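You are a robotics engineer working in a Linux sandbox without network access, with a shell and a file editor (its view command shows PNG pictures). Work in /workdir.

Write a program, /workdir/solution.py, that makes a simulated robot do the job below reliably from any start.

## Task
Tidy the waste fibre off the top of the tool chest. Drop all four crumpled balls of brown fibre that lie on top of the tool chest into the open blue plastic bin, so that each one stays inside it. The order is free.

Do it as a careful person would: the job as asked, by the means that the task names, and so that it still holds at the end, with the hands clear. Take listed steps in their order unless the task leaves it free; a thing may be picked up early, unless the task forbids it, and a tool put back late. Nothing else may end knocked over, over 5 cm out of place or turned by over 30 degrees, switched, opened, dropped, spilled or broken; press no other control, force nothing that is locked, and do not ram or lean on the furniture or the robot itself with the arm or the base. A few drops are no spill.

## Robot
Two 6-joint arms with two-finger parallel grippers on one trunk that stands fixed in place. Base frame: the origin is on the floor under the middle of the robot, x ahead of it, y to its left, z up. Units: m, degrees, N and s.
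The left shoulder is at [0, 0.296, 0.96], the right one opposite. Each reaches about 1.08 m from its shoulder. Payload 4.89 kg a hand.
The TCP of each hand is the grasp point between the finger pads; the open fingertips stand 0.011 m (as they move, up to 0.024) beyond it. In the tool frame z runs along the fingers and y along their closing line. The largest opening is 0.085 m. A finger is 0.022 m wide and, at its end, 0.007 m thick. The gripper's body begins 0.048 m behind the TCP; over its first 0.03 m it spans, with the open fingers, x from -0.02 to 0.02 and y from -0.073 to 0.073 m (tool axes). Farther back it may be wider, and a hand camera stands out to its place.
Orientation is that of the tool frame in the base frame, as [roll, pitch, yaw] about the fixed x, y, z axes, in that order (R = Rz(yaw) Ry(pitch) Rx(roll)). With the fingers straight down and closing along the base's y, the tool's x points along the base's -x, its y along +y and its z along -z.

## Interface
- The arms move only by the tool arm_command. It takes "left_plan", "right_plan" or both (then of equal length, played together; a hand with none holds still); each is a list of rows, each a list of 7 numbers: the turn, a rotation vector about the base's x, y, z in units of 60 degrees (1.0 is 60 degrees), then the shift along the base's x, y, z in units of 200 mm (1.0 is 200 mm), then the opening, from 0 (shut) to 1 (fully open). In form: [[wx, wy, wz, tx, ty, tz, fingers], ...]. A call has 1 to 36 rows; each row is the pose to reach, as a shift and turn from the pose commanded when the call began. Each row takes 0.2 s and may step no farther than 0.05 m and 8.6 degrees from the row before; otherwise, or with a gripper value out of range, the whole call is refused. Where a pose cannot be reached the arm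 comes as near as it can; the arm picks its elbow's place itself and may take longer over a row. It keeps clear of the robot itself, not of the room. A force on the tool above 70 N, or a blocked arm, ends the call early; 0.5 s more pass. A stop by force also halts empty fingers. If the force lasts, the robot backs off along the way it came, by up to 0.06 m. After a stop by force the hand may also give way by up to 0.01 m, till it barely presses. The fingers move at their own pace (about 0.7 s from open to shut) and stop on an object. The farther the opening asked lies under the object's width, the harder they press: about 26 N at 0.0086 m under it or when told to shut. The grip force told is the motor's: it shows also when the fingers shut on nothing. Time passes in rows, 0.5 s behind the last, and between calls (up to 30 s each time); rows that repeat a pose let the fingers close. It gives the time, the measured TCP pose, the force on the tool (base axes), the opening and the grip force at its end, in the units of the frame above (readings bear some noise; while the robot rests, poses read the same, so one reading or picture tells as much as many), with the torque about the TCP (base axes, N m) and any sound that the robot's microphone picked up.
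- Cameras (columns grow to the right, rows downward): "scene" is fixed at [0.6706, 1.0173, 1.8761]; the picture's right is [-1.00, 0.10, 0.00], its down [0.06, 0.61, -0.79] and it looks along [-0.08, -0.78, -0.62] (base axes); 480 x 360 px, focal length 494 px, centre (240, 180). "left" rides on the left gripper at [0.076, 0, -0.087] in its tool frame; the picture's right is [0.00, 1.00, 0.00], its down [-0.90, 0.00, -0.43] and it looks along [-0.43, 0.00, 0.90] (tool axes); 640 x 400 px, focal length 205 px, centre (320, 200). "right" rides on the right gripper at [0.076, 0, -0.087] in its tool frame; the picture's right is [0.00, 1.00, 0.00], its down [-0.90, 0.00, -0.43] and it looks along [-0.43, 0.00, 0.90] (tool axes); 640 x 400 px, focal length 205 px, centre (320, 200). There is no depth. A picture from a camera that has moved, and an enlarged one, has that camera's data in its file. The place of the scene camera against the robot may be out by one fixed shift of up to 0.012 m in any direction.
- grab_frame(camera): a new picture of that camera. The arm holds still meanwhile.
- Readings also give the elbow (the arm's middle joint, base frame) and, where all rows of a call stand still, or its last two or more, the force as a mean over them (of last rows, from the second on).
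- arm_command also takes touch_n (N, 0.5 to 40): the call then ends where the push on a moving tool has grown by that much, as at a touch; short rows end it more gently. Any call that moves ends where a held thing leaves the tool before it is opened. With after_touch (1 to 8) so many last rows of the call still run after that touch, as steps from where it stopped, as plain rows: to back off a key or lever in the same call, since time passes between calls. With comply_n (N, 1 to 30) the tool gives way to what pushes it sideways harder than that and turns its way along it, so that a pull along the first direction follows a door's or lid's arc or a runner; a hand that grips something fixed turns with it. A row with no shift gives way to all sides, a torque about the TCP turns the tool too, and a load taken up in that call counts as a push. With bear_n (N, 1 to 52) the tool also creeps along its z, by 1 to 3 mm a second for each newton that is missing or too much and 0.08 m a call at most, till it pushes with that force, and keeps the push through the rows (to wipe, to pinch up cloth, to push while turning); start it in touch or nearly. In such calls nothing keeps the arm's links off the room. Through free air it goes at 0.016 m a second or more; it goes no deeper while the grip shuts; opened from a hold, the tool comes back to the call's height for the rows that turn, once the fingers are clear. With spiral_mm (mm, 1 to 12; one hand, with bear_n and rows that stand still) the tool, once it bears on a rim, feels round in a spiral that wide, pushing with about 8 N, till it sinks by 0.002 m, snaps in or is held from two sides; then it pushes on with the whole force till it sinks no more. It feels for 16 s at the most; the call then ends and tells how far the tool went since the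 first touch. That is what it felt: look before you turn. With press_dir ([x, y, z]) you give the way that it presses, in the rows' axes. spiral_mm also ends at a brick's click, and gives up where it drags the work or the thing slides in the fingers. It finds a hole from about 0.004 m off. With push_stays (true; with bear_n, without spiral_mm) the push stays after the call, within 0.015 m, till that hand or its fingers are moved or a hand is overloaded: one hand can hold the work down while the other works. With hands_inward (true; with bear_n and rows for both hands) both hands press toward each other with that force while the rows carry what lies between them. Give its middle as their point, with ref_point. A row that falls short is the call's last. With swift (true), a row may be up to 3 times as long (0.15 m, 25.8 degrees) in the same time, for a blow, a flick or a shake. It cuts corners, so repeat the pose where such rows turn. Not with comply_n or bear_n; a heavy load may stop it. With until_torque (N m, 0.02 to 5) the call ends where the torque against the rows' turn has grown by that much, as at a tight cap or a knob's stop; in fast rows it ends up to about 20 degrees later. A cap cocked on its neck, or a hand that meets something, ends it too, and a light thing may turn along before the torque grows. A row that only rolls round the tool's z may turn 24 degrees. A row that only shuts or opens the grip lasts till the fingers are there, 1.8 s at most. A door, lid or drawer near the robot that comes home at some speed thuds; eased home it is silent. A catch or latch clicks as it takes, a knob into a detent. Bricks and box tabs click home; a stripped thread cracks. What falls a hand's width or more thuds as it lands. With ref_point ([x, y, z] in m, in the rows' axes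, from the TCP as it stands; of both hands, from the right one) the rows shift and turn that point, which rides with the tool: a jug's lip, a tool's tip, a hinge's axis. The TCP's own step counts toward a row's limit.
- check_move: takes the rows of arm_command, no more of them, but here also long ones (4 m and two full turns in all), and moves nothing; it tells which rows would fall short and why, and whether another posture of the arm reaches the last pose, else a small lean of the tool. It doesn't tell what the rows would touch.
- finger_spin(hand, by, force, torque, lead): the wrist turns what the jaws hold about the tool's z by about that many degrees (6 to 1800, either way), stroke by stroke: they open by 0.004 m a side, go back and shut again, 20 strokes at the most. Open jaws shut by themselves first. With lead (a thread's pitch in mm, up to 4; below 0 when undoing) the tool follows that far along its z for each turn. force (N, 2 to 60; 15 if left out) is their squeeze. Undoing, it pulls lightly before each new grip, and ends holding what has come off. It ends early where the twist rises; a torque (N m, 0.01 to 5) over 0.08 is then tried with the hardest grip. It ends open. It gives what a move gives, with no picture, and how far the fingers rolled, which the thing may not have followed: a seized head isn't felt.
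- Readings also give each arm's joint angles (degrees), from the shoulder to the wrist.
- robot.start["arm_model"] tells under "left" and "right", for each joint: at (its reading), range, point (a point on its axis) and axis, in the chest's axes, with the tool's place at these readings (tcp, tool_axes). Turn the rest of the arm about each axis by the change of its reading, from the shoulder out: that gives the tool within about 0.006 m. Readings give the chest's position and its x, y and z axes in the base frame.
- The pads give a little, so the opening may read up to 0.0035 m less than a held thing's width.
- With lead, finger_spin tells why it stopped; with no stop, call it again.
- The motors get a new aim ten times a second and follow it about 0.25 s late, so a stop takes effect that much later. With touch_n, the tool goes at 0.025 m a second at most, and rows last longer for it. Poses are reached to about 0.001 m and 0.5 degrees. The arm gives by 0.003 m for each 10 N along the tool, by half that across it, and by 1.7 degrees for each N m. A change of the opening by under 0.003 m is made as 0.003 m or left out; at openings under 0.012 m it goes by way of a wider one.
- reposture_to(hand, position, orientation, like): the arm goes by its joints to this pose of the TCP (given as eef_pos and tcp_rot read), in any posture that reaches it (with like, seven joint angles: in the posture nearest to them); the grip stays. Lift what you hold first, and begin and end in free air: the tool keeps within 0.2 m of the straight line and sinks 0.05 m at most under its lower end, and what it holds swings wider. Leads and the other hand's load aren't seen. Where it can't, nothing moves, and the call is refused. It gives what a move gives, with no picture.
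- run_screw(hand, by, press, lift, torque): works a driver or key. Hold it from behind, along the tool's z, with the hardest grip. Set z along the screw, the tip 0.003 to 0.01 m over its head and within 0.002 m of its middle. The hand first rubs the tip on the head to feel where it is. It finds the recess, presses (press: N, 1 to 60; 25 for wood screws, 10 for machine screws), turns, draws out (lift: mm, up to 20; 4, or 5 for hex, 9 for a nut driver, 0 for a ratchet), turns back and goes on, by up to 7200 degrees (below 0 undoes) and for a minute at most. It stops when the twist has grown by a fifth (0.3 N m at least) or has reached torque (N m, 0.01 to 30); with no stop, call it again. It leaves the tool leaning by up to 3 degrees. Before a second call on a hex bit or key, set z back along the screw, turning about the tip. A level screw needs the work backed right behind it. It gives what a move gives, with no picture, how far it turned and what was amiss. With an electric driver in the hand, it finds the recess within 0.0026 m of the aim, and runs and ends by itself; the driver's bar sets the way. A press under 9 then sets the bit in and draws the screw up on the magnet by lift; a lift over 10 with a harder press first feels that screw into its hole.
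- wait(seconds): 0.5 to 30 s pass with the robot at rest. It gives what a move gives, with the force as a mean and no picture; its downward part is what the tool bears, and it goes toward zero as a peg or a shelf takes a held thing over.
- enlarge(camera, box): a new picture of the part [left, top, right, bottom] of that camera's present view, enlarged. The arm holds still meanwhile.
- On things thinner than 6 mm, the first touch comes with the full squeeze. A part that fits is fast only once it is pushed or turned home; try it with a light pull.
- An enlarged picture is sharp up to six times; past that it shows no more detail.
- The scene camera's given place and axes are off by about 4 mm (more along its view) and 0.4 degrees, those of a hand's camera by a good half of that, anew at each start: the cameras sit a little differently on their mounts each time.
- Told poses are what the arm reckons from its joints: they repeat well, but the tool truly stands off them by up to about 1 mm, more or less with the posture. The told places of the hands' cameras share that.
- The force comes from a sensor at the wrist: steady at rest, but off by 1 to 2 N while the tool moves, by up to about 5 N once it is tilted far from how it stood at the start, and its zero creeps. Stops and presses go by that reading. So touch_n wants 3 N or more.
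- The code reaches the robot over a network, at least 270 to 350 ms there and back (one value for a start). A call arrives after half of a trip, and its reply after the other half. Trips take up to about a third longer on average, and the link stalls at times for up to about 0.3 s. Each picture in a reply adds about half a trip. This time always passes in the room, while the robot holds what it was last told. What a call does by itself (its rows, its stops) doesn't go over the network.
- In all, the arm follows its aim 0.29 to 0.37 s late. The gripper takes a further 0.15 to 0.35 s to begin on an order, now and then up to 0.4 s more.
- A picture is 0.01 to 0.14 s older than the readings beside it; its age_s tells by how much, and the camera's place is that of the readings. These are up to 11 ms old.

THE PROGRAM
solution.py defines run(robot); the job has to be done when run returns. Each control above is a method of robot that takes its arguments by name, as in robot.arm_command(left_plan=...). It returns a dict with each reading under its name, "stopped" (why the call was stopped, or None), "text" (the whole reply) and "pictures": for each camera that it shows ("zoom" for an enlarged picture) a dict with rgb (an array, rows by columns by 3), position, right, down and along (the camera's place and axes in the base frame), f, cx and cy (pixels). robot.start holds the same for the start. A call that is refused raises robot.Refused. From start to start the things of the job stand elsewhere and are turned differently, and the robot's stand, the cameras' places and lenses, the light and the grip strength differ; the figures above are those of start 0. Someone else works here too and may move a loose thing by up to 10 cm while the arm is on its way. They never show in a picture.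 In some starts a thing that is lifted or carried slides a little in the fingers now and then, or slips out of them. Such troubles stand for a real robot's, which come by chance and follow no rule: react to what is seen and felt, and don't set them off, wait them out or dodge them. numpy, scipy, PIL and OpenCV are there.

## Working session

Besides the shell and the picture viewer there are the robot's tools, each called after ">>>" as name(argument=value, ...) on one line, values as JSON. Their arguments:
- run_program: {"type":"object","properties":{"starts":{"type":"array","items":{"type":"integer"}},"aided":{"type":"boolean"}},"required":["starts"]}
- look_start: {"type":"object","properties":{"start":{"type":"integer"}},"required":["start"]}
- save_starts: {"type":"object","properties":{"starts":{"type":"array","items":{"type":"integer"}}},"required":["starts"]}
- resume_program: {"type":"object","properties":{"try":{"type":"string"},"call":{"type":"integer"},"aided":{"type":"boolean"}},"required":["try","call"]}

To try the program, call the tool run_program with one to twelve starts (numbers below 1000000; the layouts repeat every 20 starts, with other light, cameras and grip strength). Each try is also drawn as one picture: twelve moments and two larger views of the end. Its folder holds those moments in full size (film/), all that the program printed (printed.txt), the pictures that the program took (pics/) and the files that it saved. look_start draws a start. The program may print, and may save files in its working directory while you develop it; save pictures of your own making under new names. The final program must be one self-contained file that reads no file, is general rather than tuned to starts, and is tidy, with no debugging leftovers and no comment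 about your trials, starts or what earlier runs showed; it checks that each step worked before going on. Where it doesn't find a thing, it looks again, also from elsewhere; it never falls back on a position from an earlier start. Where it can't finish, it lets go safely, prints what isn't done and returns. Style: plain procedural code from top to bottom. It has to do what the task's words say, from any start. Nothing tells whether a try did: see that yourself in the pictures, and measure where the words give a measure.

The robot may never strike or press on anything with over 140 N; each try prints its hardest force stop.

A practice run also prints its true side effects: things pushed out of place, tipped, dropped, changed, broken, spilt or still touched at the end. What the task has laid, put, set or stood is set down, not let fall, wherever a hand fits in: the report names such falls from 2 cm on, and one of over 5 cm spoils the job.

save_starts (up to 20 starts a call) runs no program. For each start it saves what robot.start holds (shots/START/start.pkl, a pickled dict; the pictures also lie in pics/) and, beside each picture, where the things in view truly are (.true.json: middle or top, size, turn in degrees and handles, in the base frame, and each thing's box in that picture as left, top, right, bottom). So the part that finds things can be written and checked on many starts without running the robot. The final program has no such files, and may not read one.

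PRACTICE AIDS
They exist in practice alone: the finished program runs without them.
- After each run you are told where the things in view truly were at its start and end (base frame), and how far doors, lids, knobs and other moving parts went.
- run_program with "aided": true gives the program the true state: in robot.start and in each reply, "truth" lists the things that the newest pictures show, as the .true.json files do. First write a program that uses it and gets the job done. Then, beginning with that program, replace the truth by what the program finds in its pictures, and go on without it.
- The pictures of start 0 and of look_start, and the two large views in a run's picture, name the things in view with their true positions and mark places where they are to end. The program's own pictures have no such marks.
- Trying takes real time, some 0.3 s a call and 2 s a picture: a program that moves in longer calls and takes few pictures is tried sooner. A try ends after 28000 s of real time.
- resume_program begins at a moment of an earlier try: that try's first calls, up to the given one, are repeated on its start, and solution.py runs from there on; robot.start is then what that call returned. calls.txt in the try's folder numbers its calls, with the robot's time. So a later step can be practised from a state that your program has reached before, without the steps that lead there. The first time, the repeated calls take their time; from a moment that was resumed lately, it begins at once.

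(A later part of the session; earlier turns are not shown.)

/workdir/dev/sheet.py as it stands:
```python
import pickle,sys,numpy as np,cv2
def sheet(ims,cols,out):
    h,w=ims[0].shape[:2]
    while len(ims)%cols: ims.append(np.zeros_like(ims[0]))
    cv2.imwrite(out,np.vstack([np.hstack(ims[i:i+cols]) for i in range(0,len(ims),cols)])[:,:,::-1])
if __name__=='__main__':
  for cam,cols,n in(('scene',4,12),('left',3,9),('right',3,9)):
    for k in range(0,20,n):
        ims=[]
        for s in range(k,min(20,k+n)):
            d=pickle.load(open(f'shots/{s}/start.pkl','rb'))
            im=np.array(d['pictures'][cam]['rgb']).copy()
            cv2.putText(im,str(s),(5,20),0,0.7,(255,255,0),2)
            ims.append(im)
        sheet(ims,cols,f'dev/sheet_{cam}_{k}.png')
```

View /workdir/dev/right.png

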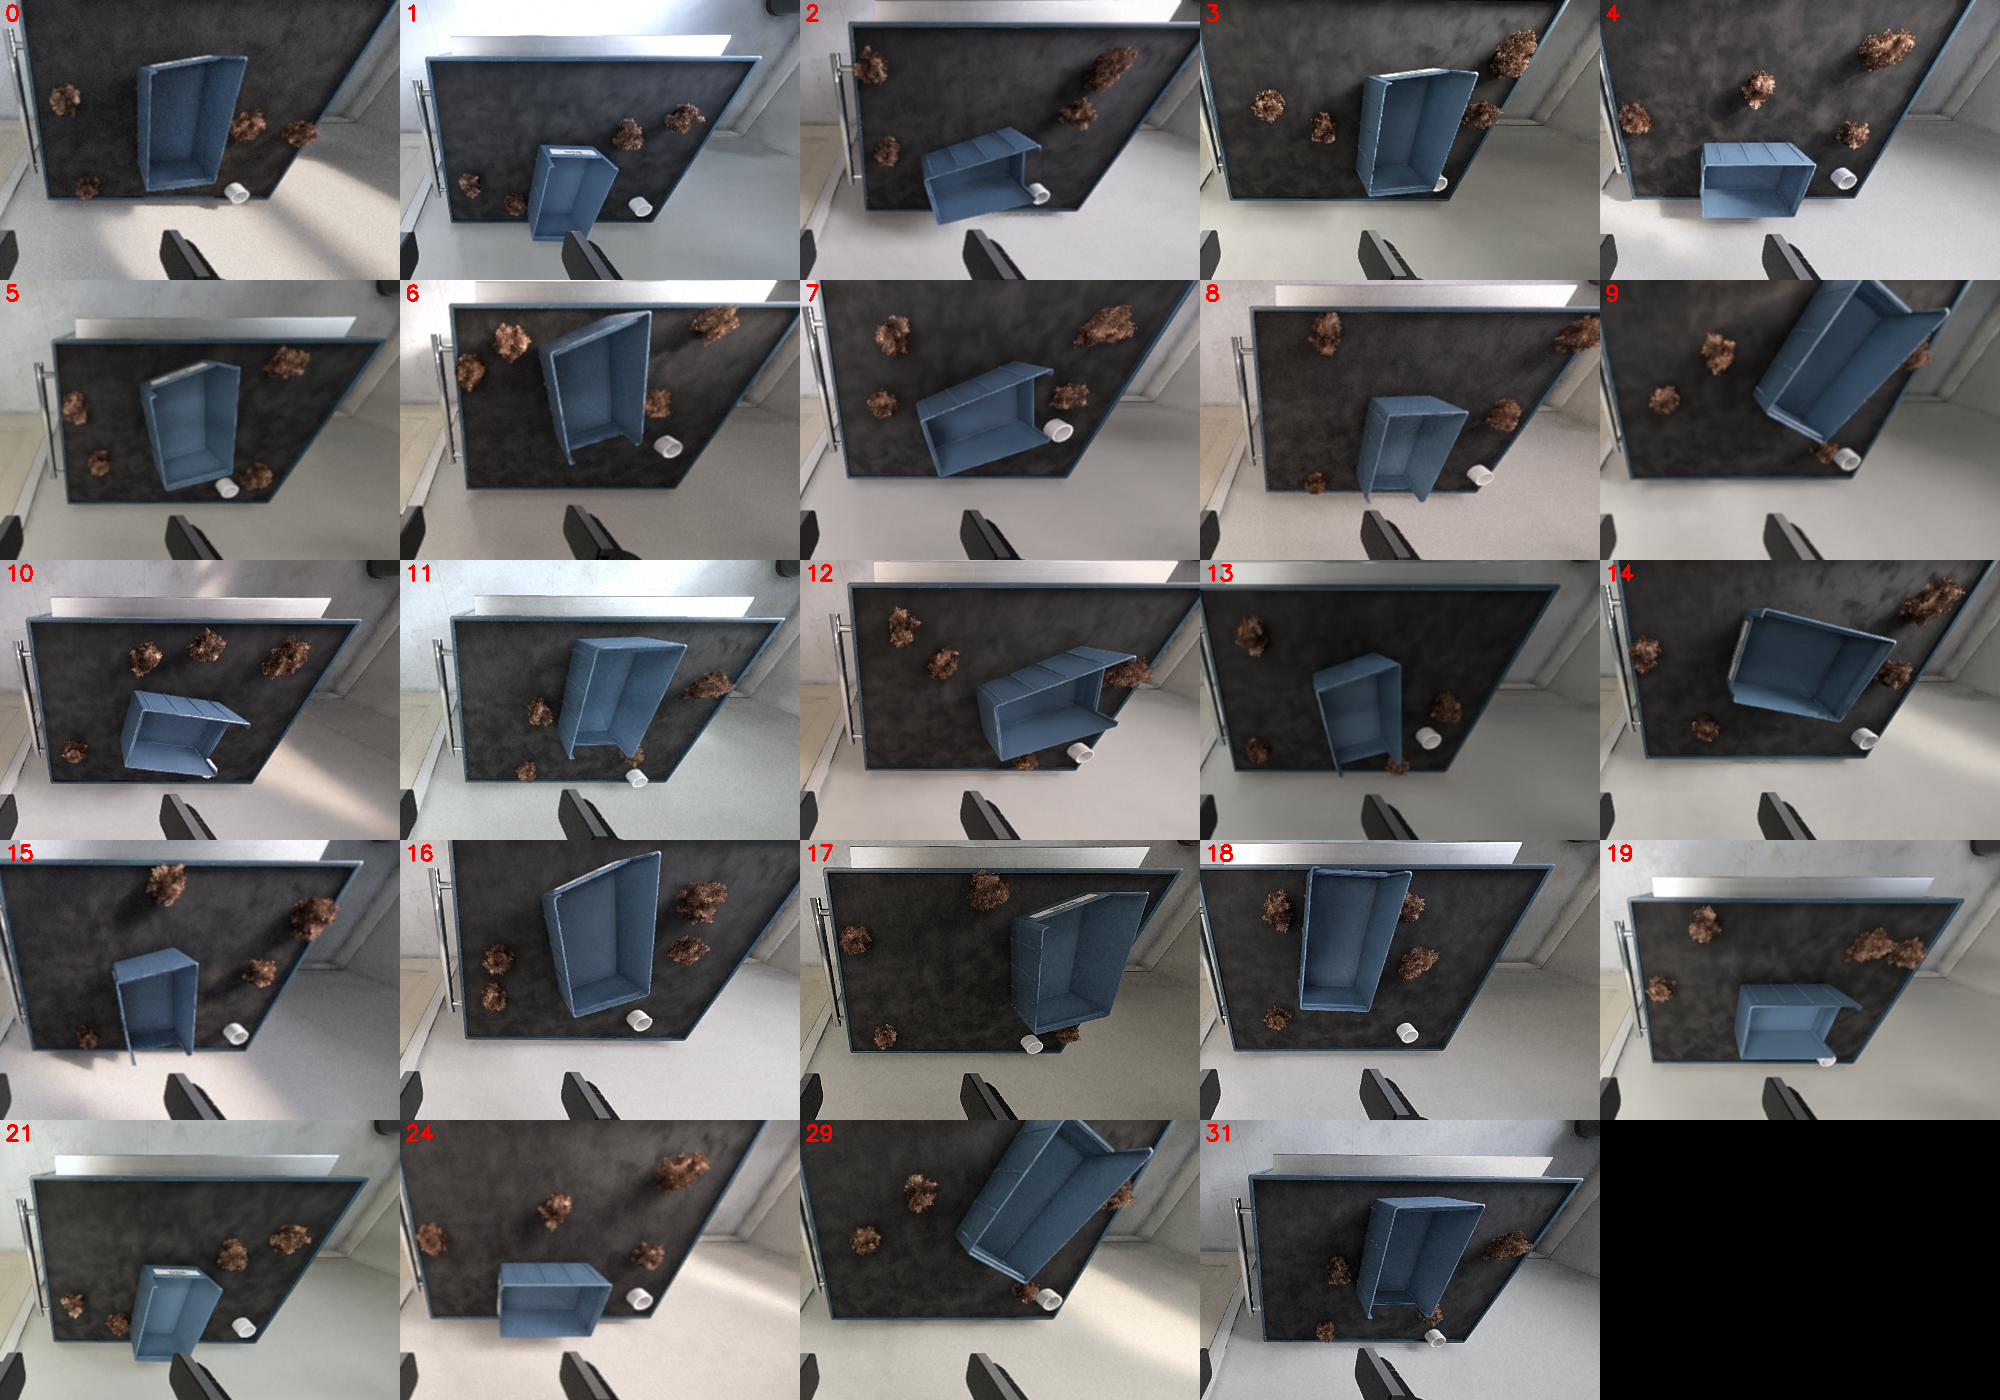

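```bash
cd /workdir; cat > dev/data.py <<'E'
import pickle,glob,re
def surveys():
    fs=sorted(glob.glob('runs/00[45]_start*/log.pkl'),key=lambda f:int(re.findall(r'start(\d+)',f)[0]))
    for f in fs: yield int(re.findall(r'start(\d+)',f)[0]),pickle.load(open(f,'rb'))
E
cat > dev/v4.py <<'E'
import numpy as np,cv2,sys
sys.path.insert(0,'dev')
from sheet import sheet
from data import surveys
X,Y=np.meshgrid(np.arange(0.35,1.05,0.0025),np.arange(-0.45,0.5,0.0025),indexing='ij')
def rect(c,z):
    d=np.stack([X,Y,np.full_like(X,z)],-1)-c['position']; w=d@c['along']
    u=c['cx']+c['f']*(d@c['right'])/w-.5; v=c['cy']+c['f']*(d@c['down'])/w-.5
    return cv2.remap(np.array(c['rgb']),u.astype('f4'),v.astype('f4'),cv2.INTER_LINEAR)
ims=[]
for s,L in surveys():
    if s not in(0,1,4,13,29): continue
    for cam in('left','scene'):
        ims.append((s,cam,rect(L['pics'][cam],0.972)))
out=[]
for row in range(2):
  for kind in range(2):
    for s,cam,im in ims[row::2]:
        if kind==0: out.append(im); continue
        f=cv2.GaussianBlur(im.astype('f4'),(0,0),1.0); R,G,B=f[...,0],f[...,1],f[...,2]
        w=(R-B)/(R+B+12)
        out.append(np.clip(np.stack([w*640,(R-G)/(R+G+12)*1000,-w*640],-1),0,255).astype('u1'))
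sheet(out,5,'dev/a.png')
E
python3 dev/v4.py
```

```text
(no output)
```

View /workdir/dev/a.png

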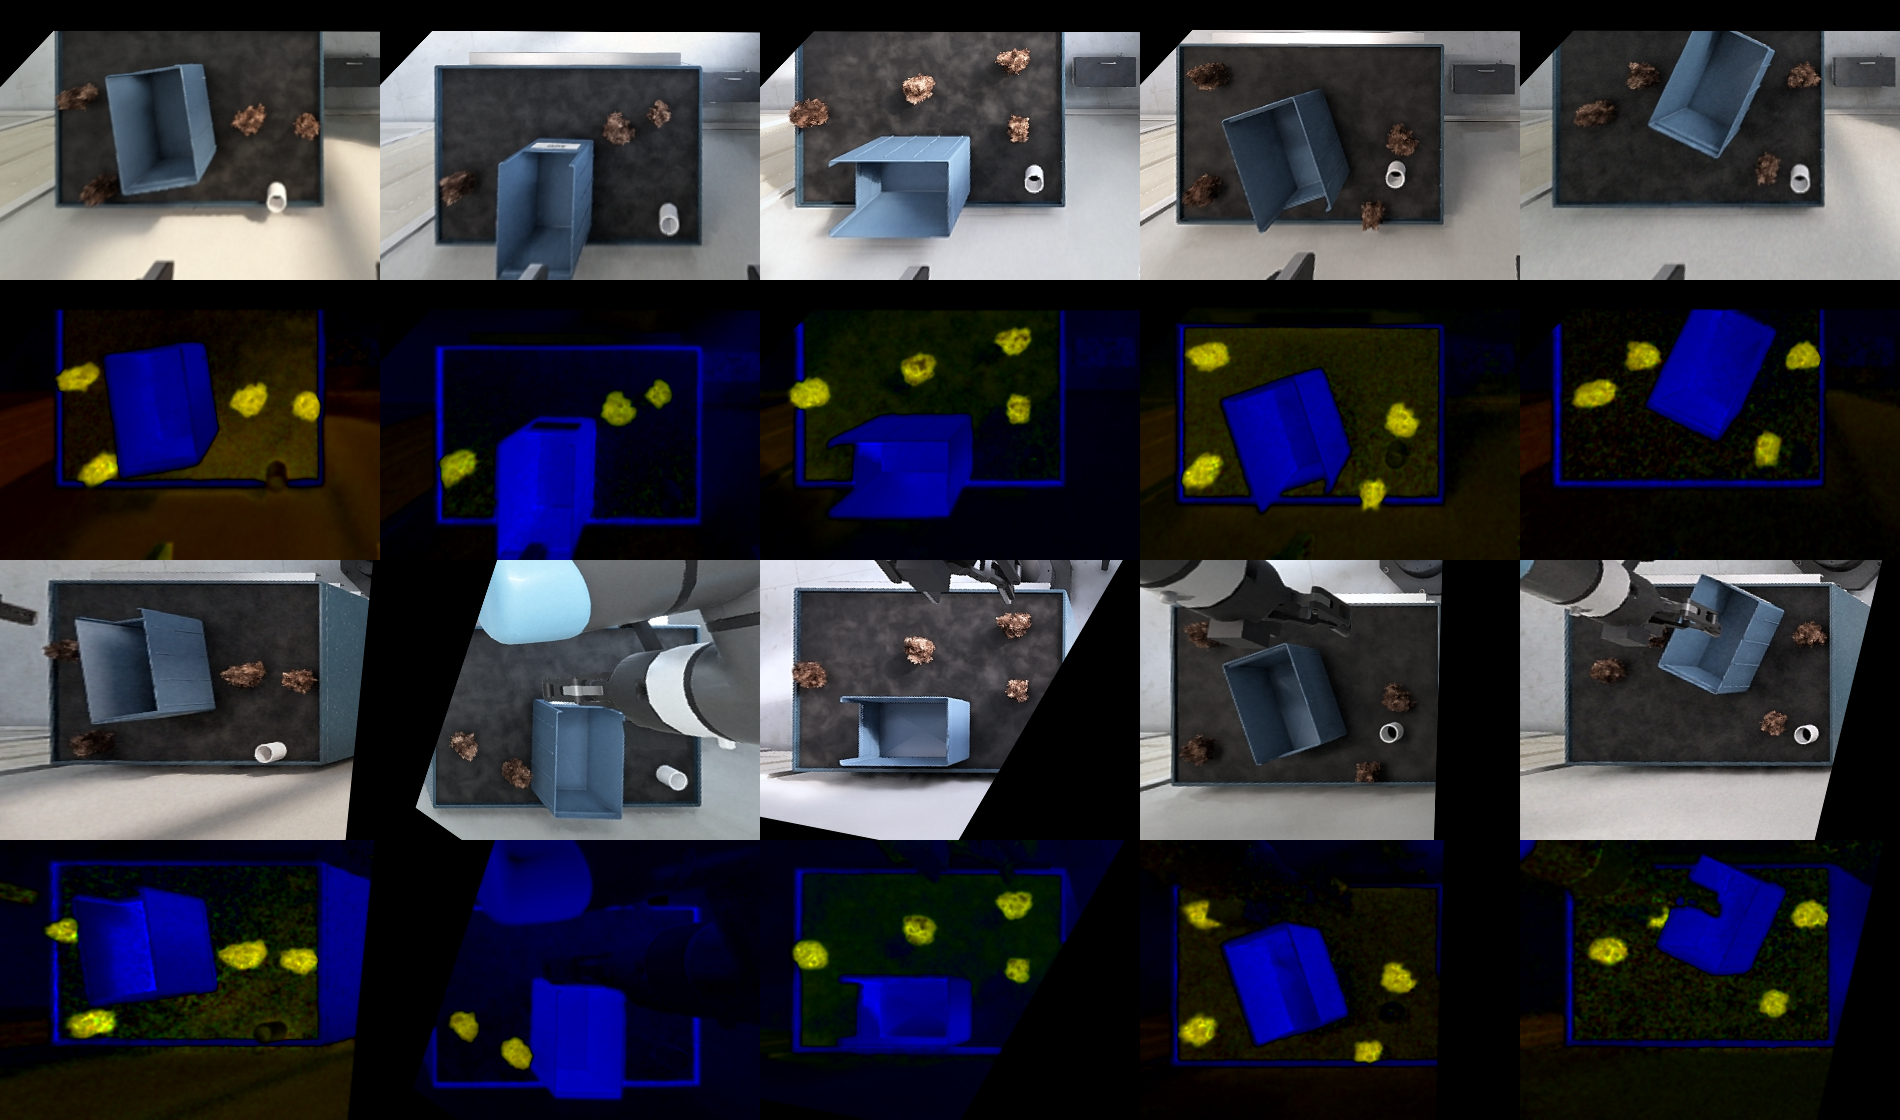

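```bash
cd /workdir; cat > dev/v5.py <<'E'
import numpy as np,cv2,sys
sys.path.insert(0,'dev')
from sheet import sheet
from data import surveys
CELL=0.002
xs=np.arange(0.3,1.15,CELL); ys=np.arange(-0.55,0.6,CELL)
X,Y=np.meshgrid(xs,ys,indexing='ij')
def rect(c,z):
    d=np.stack([X,Y,np.full_like(X,z)],-1)-c['position']; w=d@c['along']
    u=c['cx']+c['f']*(d@c['right'])/w-.5; v=c['cy']+c['f']*(d@c['down'])/w-.5
    ok=(u>=0)&(v>=0)&(u<=639)&(v<=399)
    return cv2.remap(np.array(c['rgb']),u.astype('f4'),v.astype('f4'),cv2.INTER_LINEAR),ok
ims=[];Z=[]
for s,L in surveys():
    E={}
    for cam in('left','right'):
        c=L['pics'][cam]; z0=0.972
        im,ok=rect(c,z0)
        f=cv2.GaussianBlur(im.astype('f4'),(0,0),0.8); R,G,B=f[...,0],f[...,1],f[...,2]
        w=(B-R)/(R+B+12)
        ridge=cv2.morphologyEx(w,cv2.MORPH_TOPHAT,np.ones((1,15),'u1'))*ok
        prof=np.clip(ridge,0,0.3).mean(0)
        def peak(p,ax,lo,hi):
            i=np.argmax(p*((ax>lo)&(ax<hi))); k=np.arange(i-4,i+5); q=np.maximum(p[k]-p[i]/2,0)
            return (ax[k]*q).sum()/q.sum()
        a,b=peak(prof,ys,-0.5,-0.15),peak(prof,ys,0.2,0.55)
        ridge=cv2.morphologyEx(w,cv2.MORPH_TOPHAT,np.ones((15,1),'u1'))*ok
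        prof=np.clip(ridge,0,0.3).mean(1)
        E[cam]=(a,b,c['position'],peak(prof,xs,0.32,0.6),peak(prof,xs,0.78,1.1))
    zz=[]
    for k in(0,1):
        cl,cr=E['left'][2],E['right'][2]
        sl=(E['left'][k]-cl[1])/(cl[2]-z0); sr=(E['right'][k]-cr[1])/(cr[2]-z0)
        zz.append((cl[1]-cr[1]+sl*cl[2]-sr*cr[2])/(sl-sr))
    Z.append(zz)
    print(s,np.round(zz,4),[np.round([e[0],e[1],e[1]-e[0],e[3],e[4],e[4]-e[3]],3) for e in E.values()])
Z=np.array(Z); print(Z.mean(0),Z.std(0),Z.mean(1).std())
E
python3 dev/v5.py
```

```text
0 [0.9576 0.9571] [array([-0.302,  0.351,  0.653,  0.539,  0.858,  0.319]), array([-0.314,  0.338,  0.652,  0.433,  0.858,  0.425])]
1 [0.9606 0.9645] [array([-0.302,  0.347,  0.65 ,  0.518,  0.952,  0.433]), array([-0.312,  0.341,  0.653,  0.513,  0.951,  0.437])]
2 [0.9639 0.9655] [array([-0.255,  0.4  ,  0.655,  0.466,  0.903,  0.437]), array([-0.262,  0.394,  0.656,  0.461,  0.9  ,  0.439])]
3 [0.9589 0.9571] [array([-0.35 ,  0.303,  0.652,  0.553,  0.853,  0.3  ]), array([-0.361,  0.29 ,  0.651,  0.551,  0.86 ,  0.309])]
4 [0.9622 0.9639] [array([-0.351,  0.305,  0.656,  0.556,  0.857,  0.301]), array([-0.359,  0.298,  0.658,  0.552,  0.856,  0.304])]
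5 [0.9696 0.963 ] [array([-0.259,  0.402,  0.66 ,  0.515,  0.958,  0.443]), array([-0.261,  0.394,  0.655,  0.516,  0.956,  0.44 ])]
6 [0.9688 0.959 ] [array([-0.255,  0.4  ,  0.655,  0.464,  0.902,  0.438]), array([-0.258,  0.389,  0.647,  0.462,  0.894,  0.433])]
7 [0.9608 0.9568] [array([-0.303,  0.351,  0.655,  0.565,  0.854,  0.29 ]), array([-0.313,  0.339,  0.651,  0.569,  0.851,  0.281])]
8 [0.9724 0.9641] [array([-0.26 ,  0.403,  0.663,  0.465,  0.91 ,  0.444]), array([-0.26 ,  0.396,  0.656,  0.466,  0.905,  0.439])]
9 [0.9647 0.9634] [array([-0.356,  0.302,  0.657,  0.551,  0.854,  0.302]), array([-0.362,  0.294,  0.656,  0.448,  0.855,  0.407])]
10 [0.9622 0.9577] [array([-0.306,  0.35 ,  0.656,  0.518,  0.957,  0.439]), array([-0.315,  0.338,  0.653,  0.517,  0.954,  0.438])]
11 [0.9577 0.9512] [array([-0.252,  0.406,  0.657,  0.52 ,  0.962,  0.442]), array([-0.264,  0.388,  0.652,  0.514,  0.951,  0.437])]
12 [0.9619 0.9596] [array([-0.253,  0.403,  0.657,  0.464,  0.903,  0.44 ]), array([-0.262,  0.393,  0.655,  0.465,  0.903,  0.438])]
13 [0.9569 0.9659] [array([-0.348,  0.303,  0.651,  0.464,  0.899,  0.435]), array([-0.361,  0.298,  0.658,  0.464,  0.905,  0.441])]
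14 [0.9552 0.9534] [array([-0.303,  0.352,  0.654,  0.509,  0.859,  0.35 ]), array([-0.317,  0.336,  0.653,  0.554,  0.854,  0.301])]
15 [0.9593 0.9654] [array([-0.354,  0.302,  0.656,  0.466,  0.906,  0.44 ]), array([-0.365,  0.296,  0.661,  0.458,  0.901,  0.443])]
16 [0.9607 0.9588] [array([-0.25 ,  0.405,  0.655,  0.515,  0.862,  0.347]), array([-0.26 ,  0.394,  0.654,  0.564,  0.858,  0.294])]
17 [0.9691 0.9594] [array([-0.308,  0.353,  0.661,  0.462,  0.904,  0.442]), array([-0.311,  0.342,  0.653,  0.468,  0.906,  0.438])]
18 [0.9545 0.952 ] [array([-0.347,  0.306,  0.652,  0.467,  0.903,  0.436]), array([-0.361,  0.289,  0.65 ,  0.467,  0.902,  0.435])]
19 [0.9612 0.9644] [array([-0.302,  0.35 ,  0.652,  0.514,  0.949,  0.434]), array([-0.311,  0.344,  0.655,  0.515,  0.952,  0.436])]
21 [0.9717 0.974 ] [array([-0.306,  0.352,  0.657,  0.512,  0.951,  0.44 ]), array([-0.306,  0.354,  0.659,  0.515,  0.956,  0.441])]
24 [0.9577 0.954 ] [array([-0.35 ,  0.304,  0.654,  0.558,  0.858,  0.301]), array([-0.362,  0.289,  0.651,  0.556,  0.854,  0.298])]
29 [0.9693 0.9682] [array([-0.357,  0.304,  0.661,  0.547,  0.857,  0.31 ]), array([-0.359,  0.3  ,  0.66 ,  0.592,  0.857,  0.265])]
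31 [0.9608 0.9496] [array([-0.26 ,  0.398,  0.657,  0.513,  0.952,  0.439]), array([-0.269,  0.379,  0.648,  0.512,  0.946,  0.434])]
[0.96239737 0.96034268] [0.00510943 0.00581794] 0.004874401136770627
```

```bash
cd /workdir; cat > dev/v6.py <<'E'
import numpy as np,cv2,sys,time
sys.path.insert(0,'dev')
from data import surveys
CELL=0.004
xs=np.arange(0.3,1.15,CELL); ys=np.arange(-0.55,0.6,CELL)
X,Y=np.meshgrid(xs,ys,indexing='ij')
def rect(c,img,z,off):
    d=np.stack([X,Y,np.full_like(X,z)],-1)-c['position']; w=d@c['along']
    u=c['cx']+c['f']*(d@c['right'])/w-off; v=c['cy']+c['f']*(d@c['down'])/w-off
    return cv2.remap(img,u.astype('f4'),v.astype('f4'),cv2.INTER_LINEAR)
def tex(c):
    f=cv2.GaussianBlur(np.array(c['rgb']).astype('f4'),(0,0),1.0); R,G,B=f[...,0],f[...,1],f[...,2]
    g=f.mean(2)
    m=(g<100)&(np.abs((B-R)/(R+B+12))<0.13)
    m[225:,:]&=False
    m=cv2.erode(m.astype('u1'),np.ones((7,7),'u1')).astype('f4')
    l=np.log(g+5)
    low=cv2.GaussianBlur(l*m,(0,0),5)/np.maximum(cv2.GaussianBlur(m,(0,0),5),1e-3)
    return np.clip(l-low,-.15,.15)*m
for off in(0.5,):
  Z=[]
  for s,L in surveys():
    zz=[]
    for cam in('left','right'):
        a,b=L['start']['pictures'][cam],L['pics'][cam]
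        ta,tb=tex(a),tex(b)
        zs=np.arange(0.9,1.03,0.002); sc=[]
        for z in zs:
            A,B=rect(a,ta,z,off),rect(b,tb,z,off); m=(A!=0)&(B!=0)
            sc.append((A*B).sum()/np.sqrt((A[m]**2).sum()*(B[m]**2).sum()+1e-9))
        i=np.argmax(sc); zz.append(zs[i]); print(s,cam,round(zs[i],3),round(sc[i],2),round(np.median(sc),2),end='   ')
    print(); Z.append(zz)
  Z=np.array(Z); print(Z.mean(0),Z.std(0),Z.mean(1).std())
E
time python3 dev/v6.py
```

```text
0 left 0.958 0.67 0.0   0 right 0.962 0.62 0.05   
1 left 0.956 0.7 0.14   1 right 0.966 0.58 0.07   
2 left 0.97 0.7 -0.06   2 right 0.976 0.56 0.02   
3 left 0.958 0.53 0.05   3 right 0.968 0.46 0.03   
4 left 0.962 0.85 -0.0   4 right 0.962 0.77 0.07   
5 left 0.964 0.45 0.0   5 right 0.972 0.6 -0.07   
6 left 0.962 0.66 0.14   6 right 0.952 0.69 0.04   
7 left 0.956 0.39 0.1   7 right 0.958 0.76 0.14   
8 left 0.968 0.57 0.08   8 right 0.966 0.52 0.03   
9 left 0.96 0.38 -0.01   9 right 0.966 0.68 0.1   
10 left 0.966 0.43 -0.02   10 right 1.028 0.24 0.01   
11 left 0.958 0.57 0.02   11 right 0.976 0.5 -0.1   
12 left 0.964 0.76 -0.01   12 right 0.972 0.59 0.07   
13 left 0.962 0.42 0.09   13 right 0.966 0.79 0.05   
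14 left 0.964 0.76 0.14   14 right 0.962 0.55 0.06   
15 left 0.966 0.56 0.09   15 right 0.978 0.46 0.11   
16 left 0.962 0.56 0.06   16 right 0.964 0.47 0.04   
17 left 0.974 0.47 0.06   17 right 0.972 0.4 0.09   
18 left 0.954 0.35 0.04   18 right 0.96 0.55 -0.01   
19 left 0.95 0.58 0.1   19 right 0.962 0.76 0.07   
21 left 0.96 0.64 0.02   21 right 0.964 0.73 0.1   
24 left 0.962 0.55 0.01   24 right 0.96 0.55 0.09   
29 left 0.968 0.58 0.05   29 right 0.968 0.59 0.06   
31 left 0.97 0.69 0.09   31 right 0.97 0.45 -0.01   
[0.96225 0.96875] [0.00548673 0.01375757] 0.0082158383625775
real	0m7.899s
user	0m7.865s
sys	0m0.092s
```

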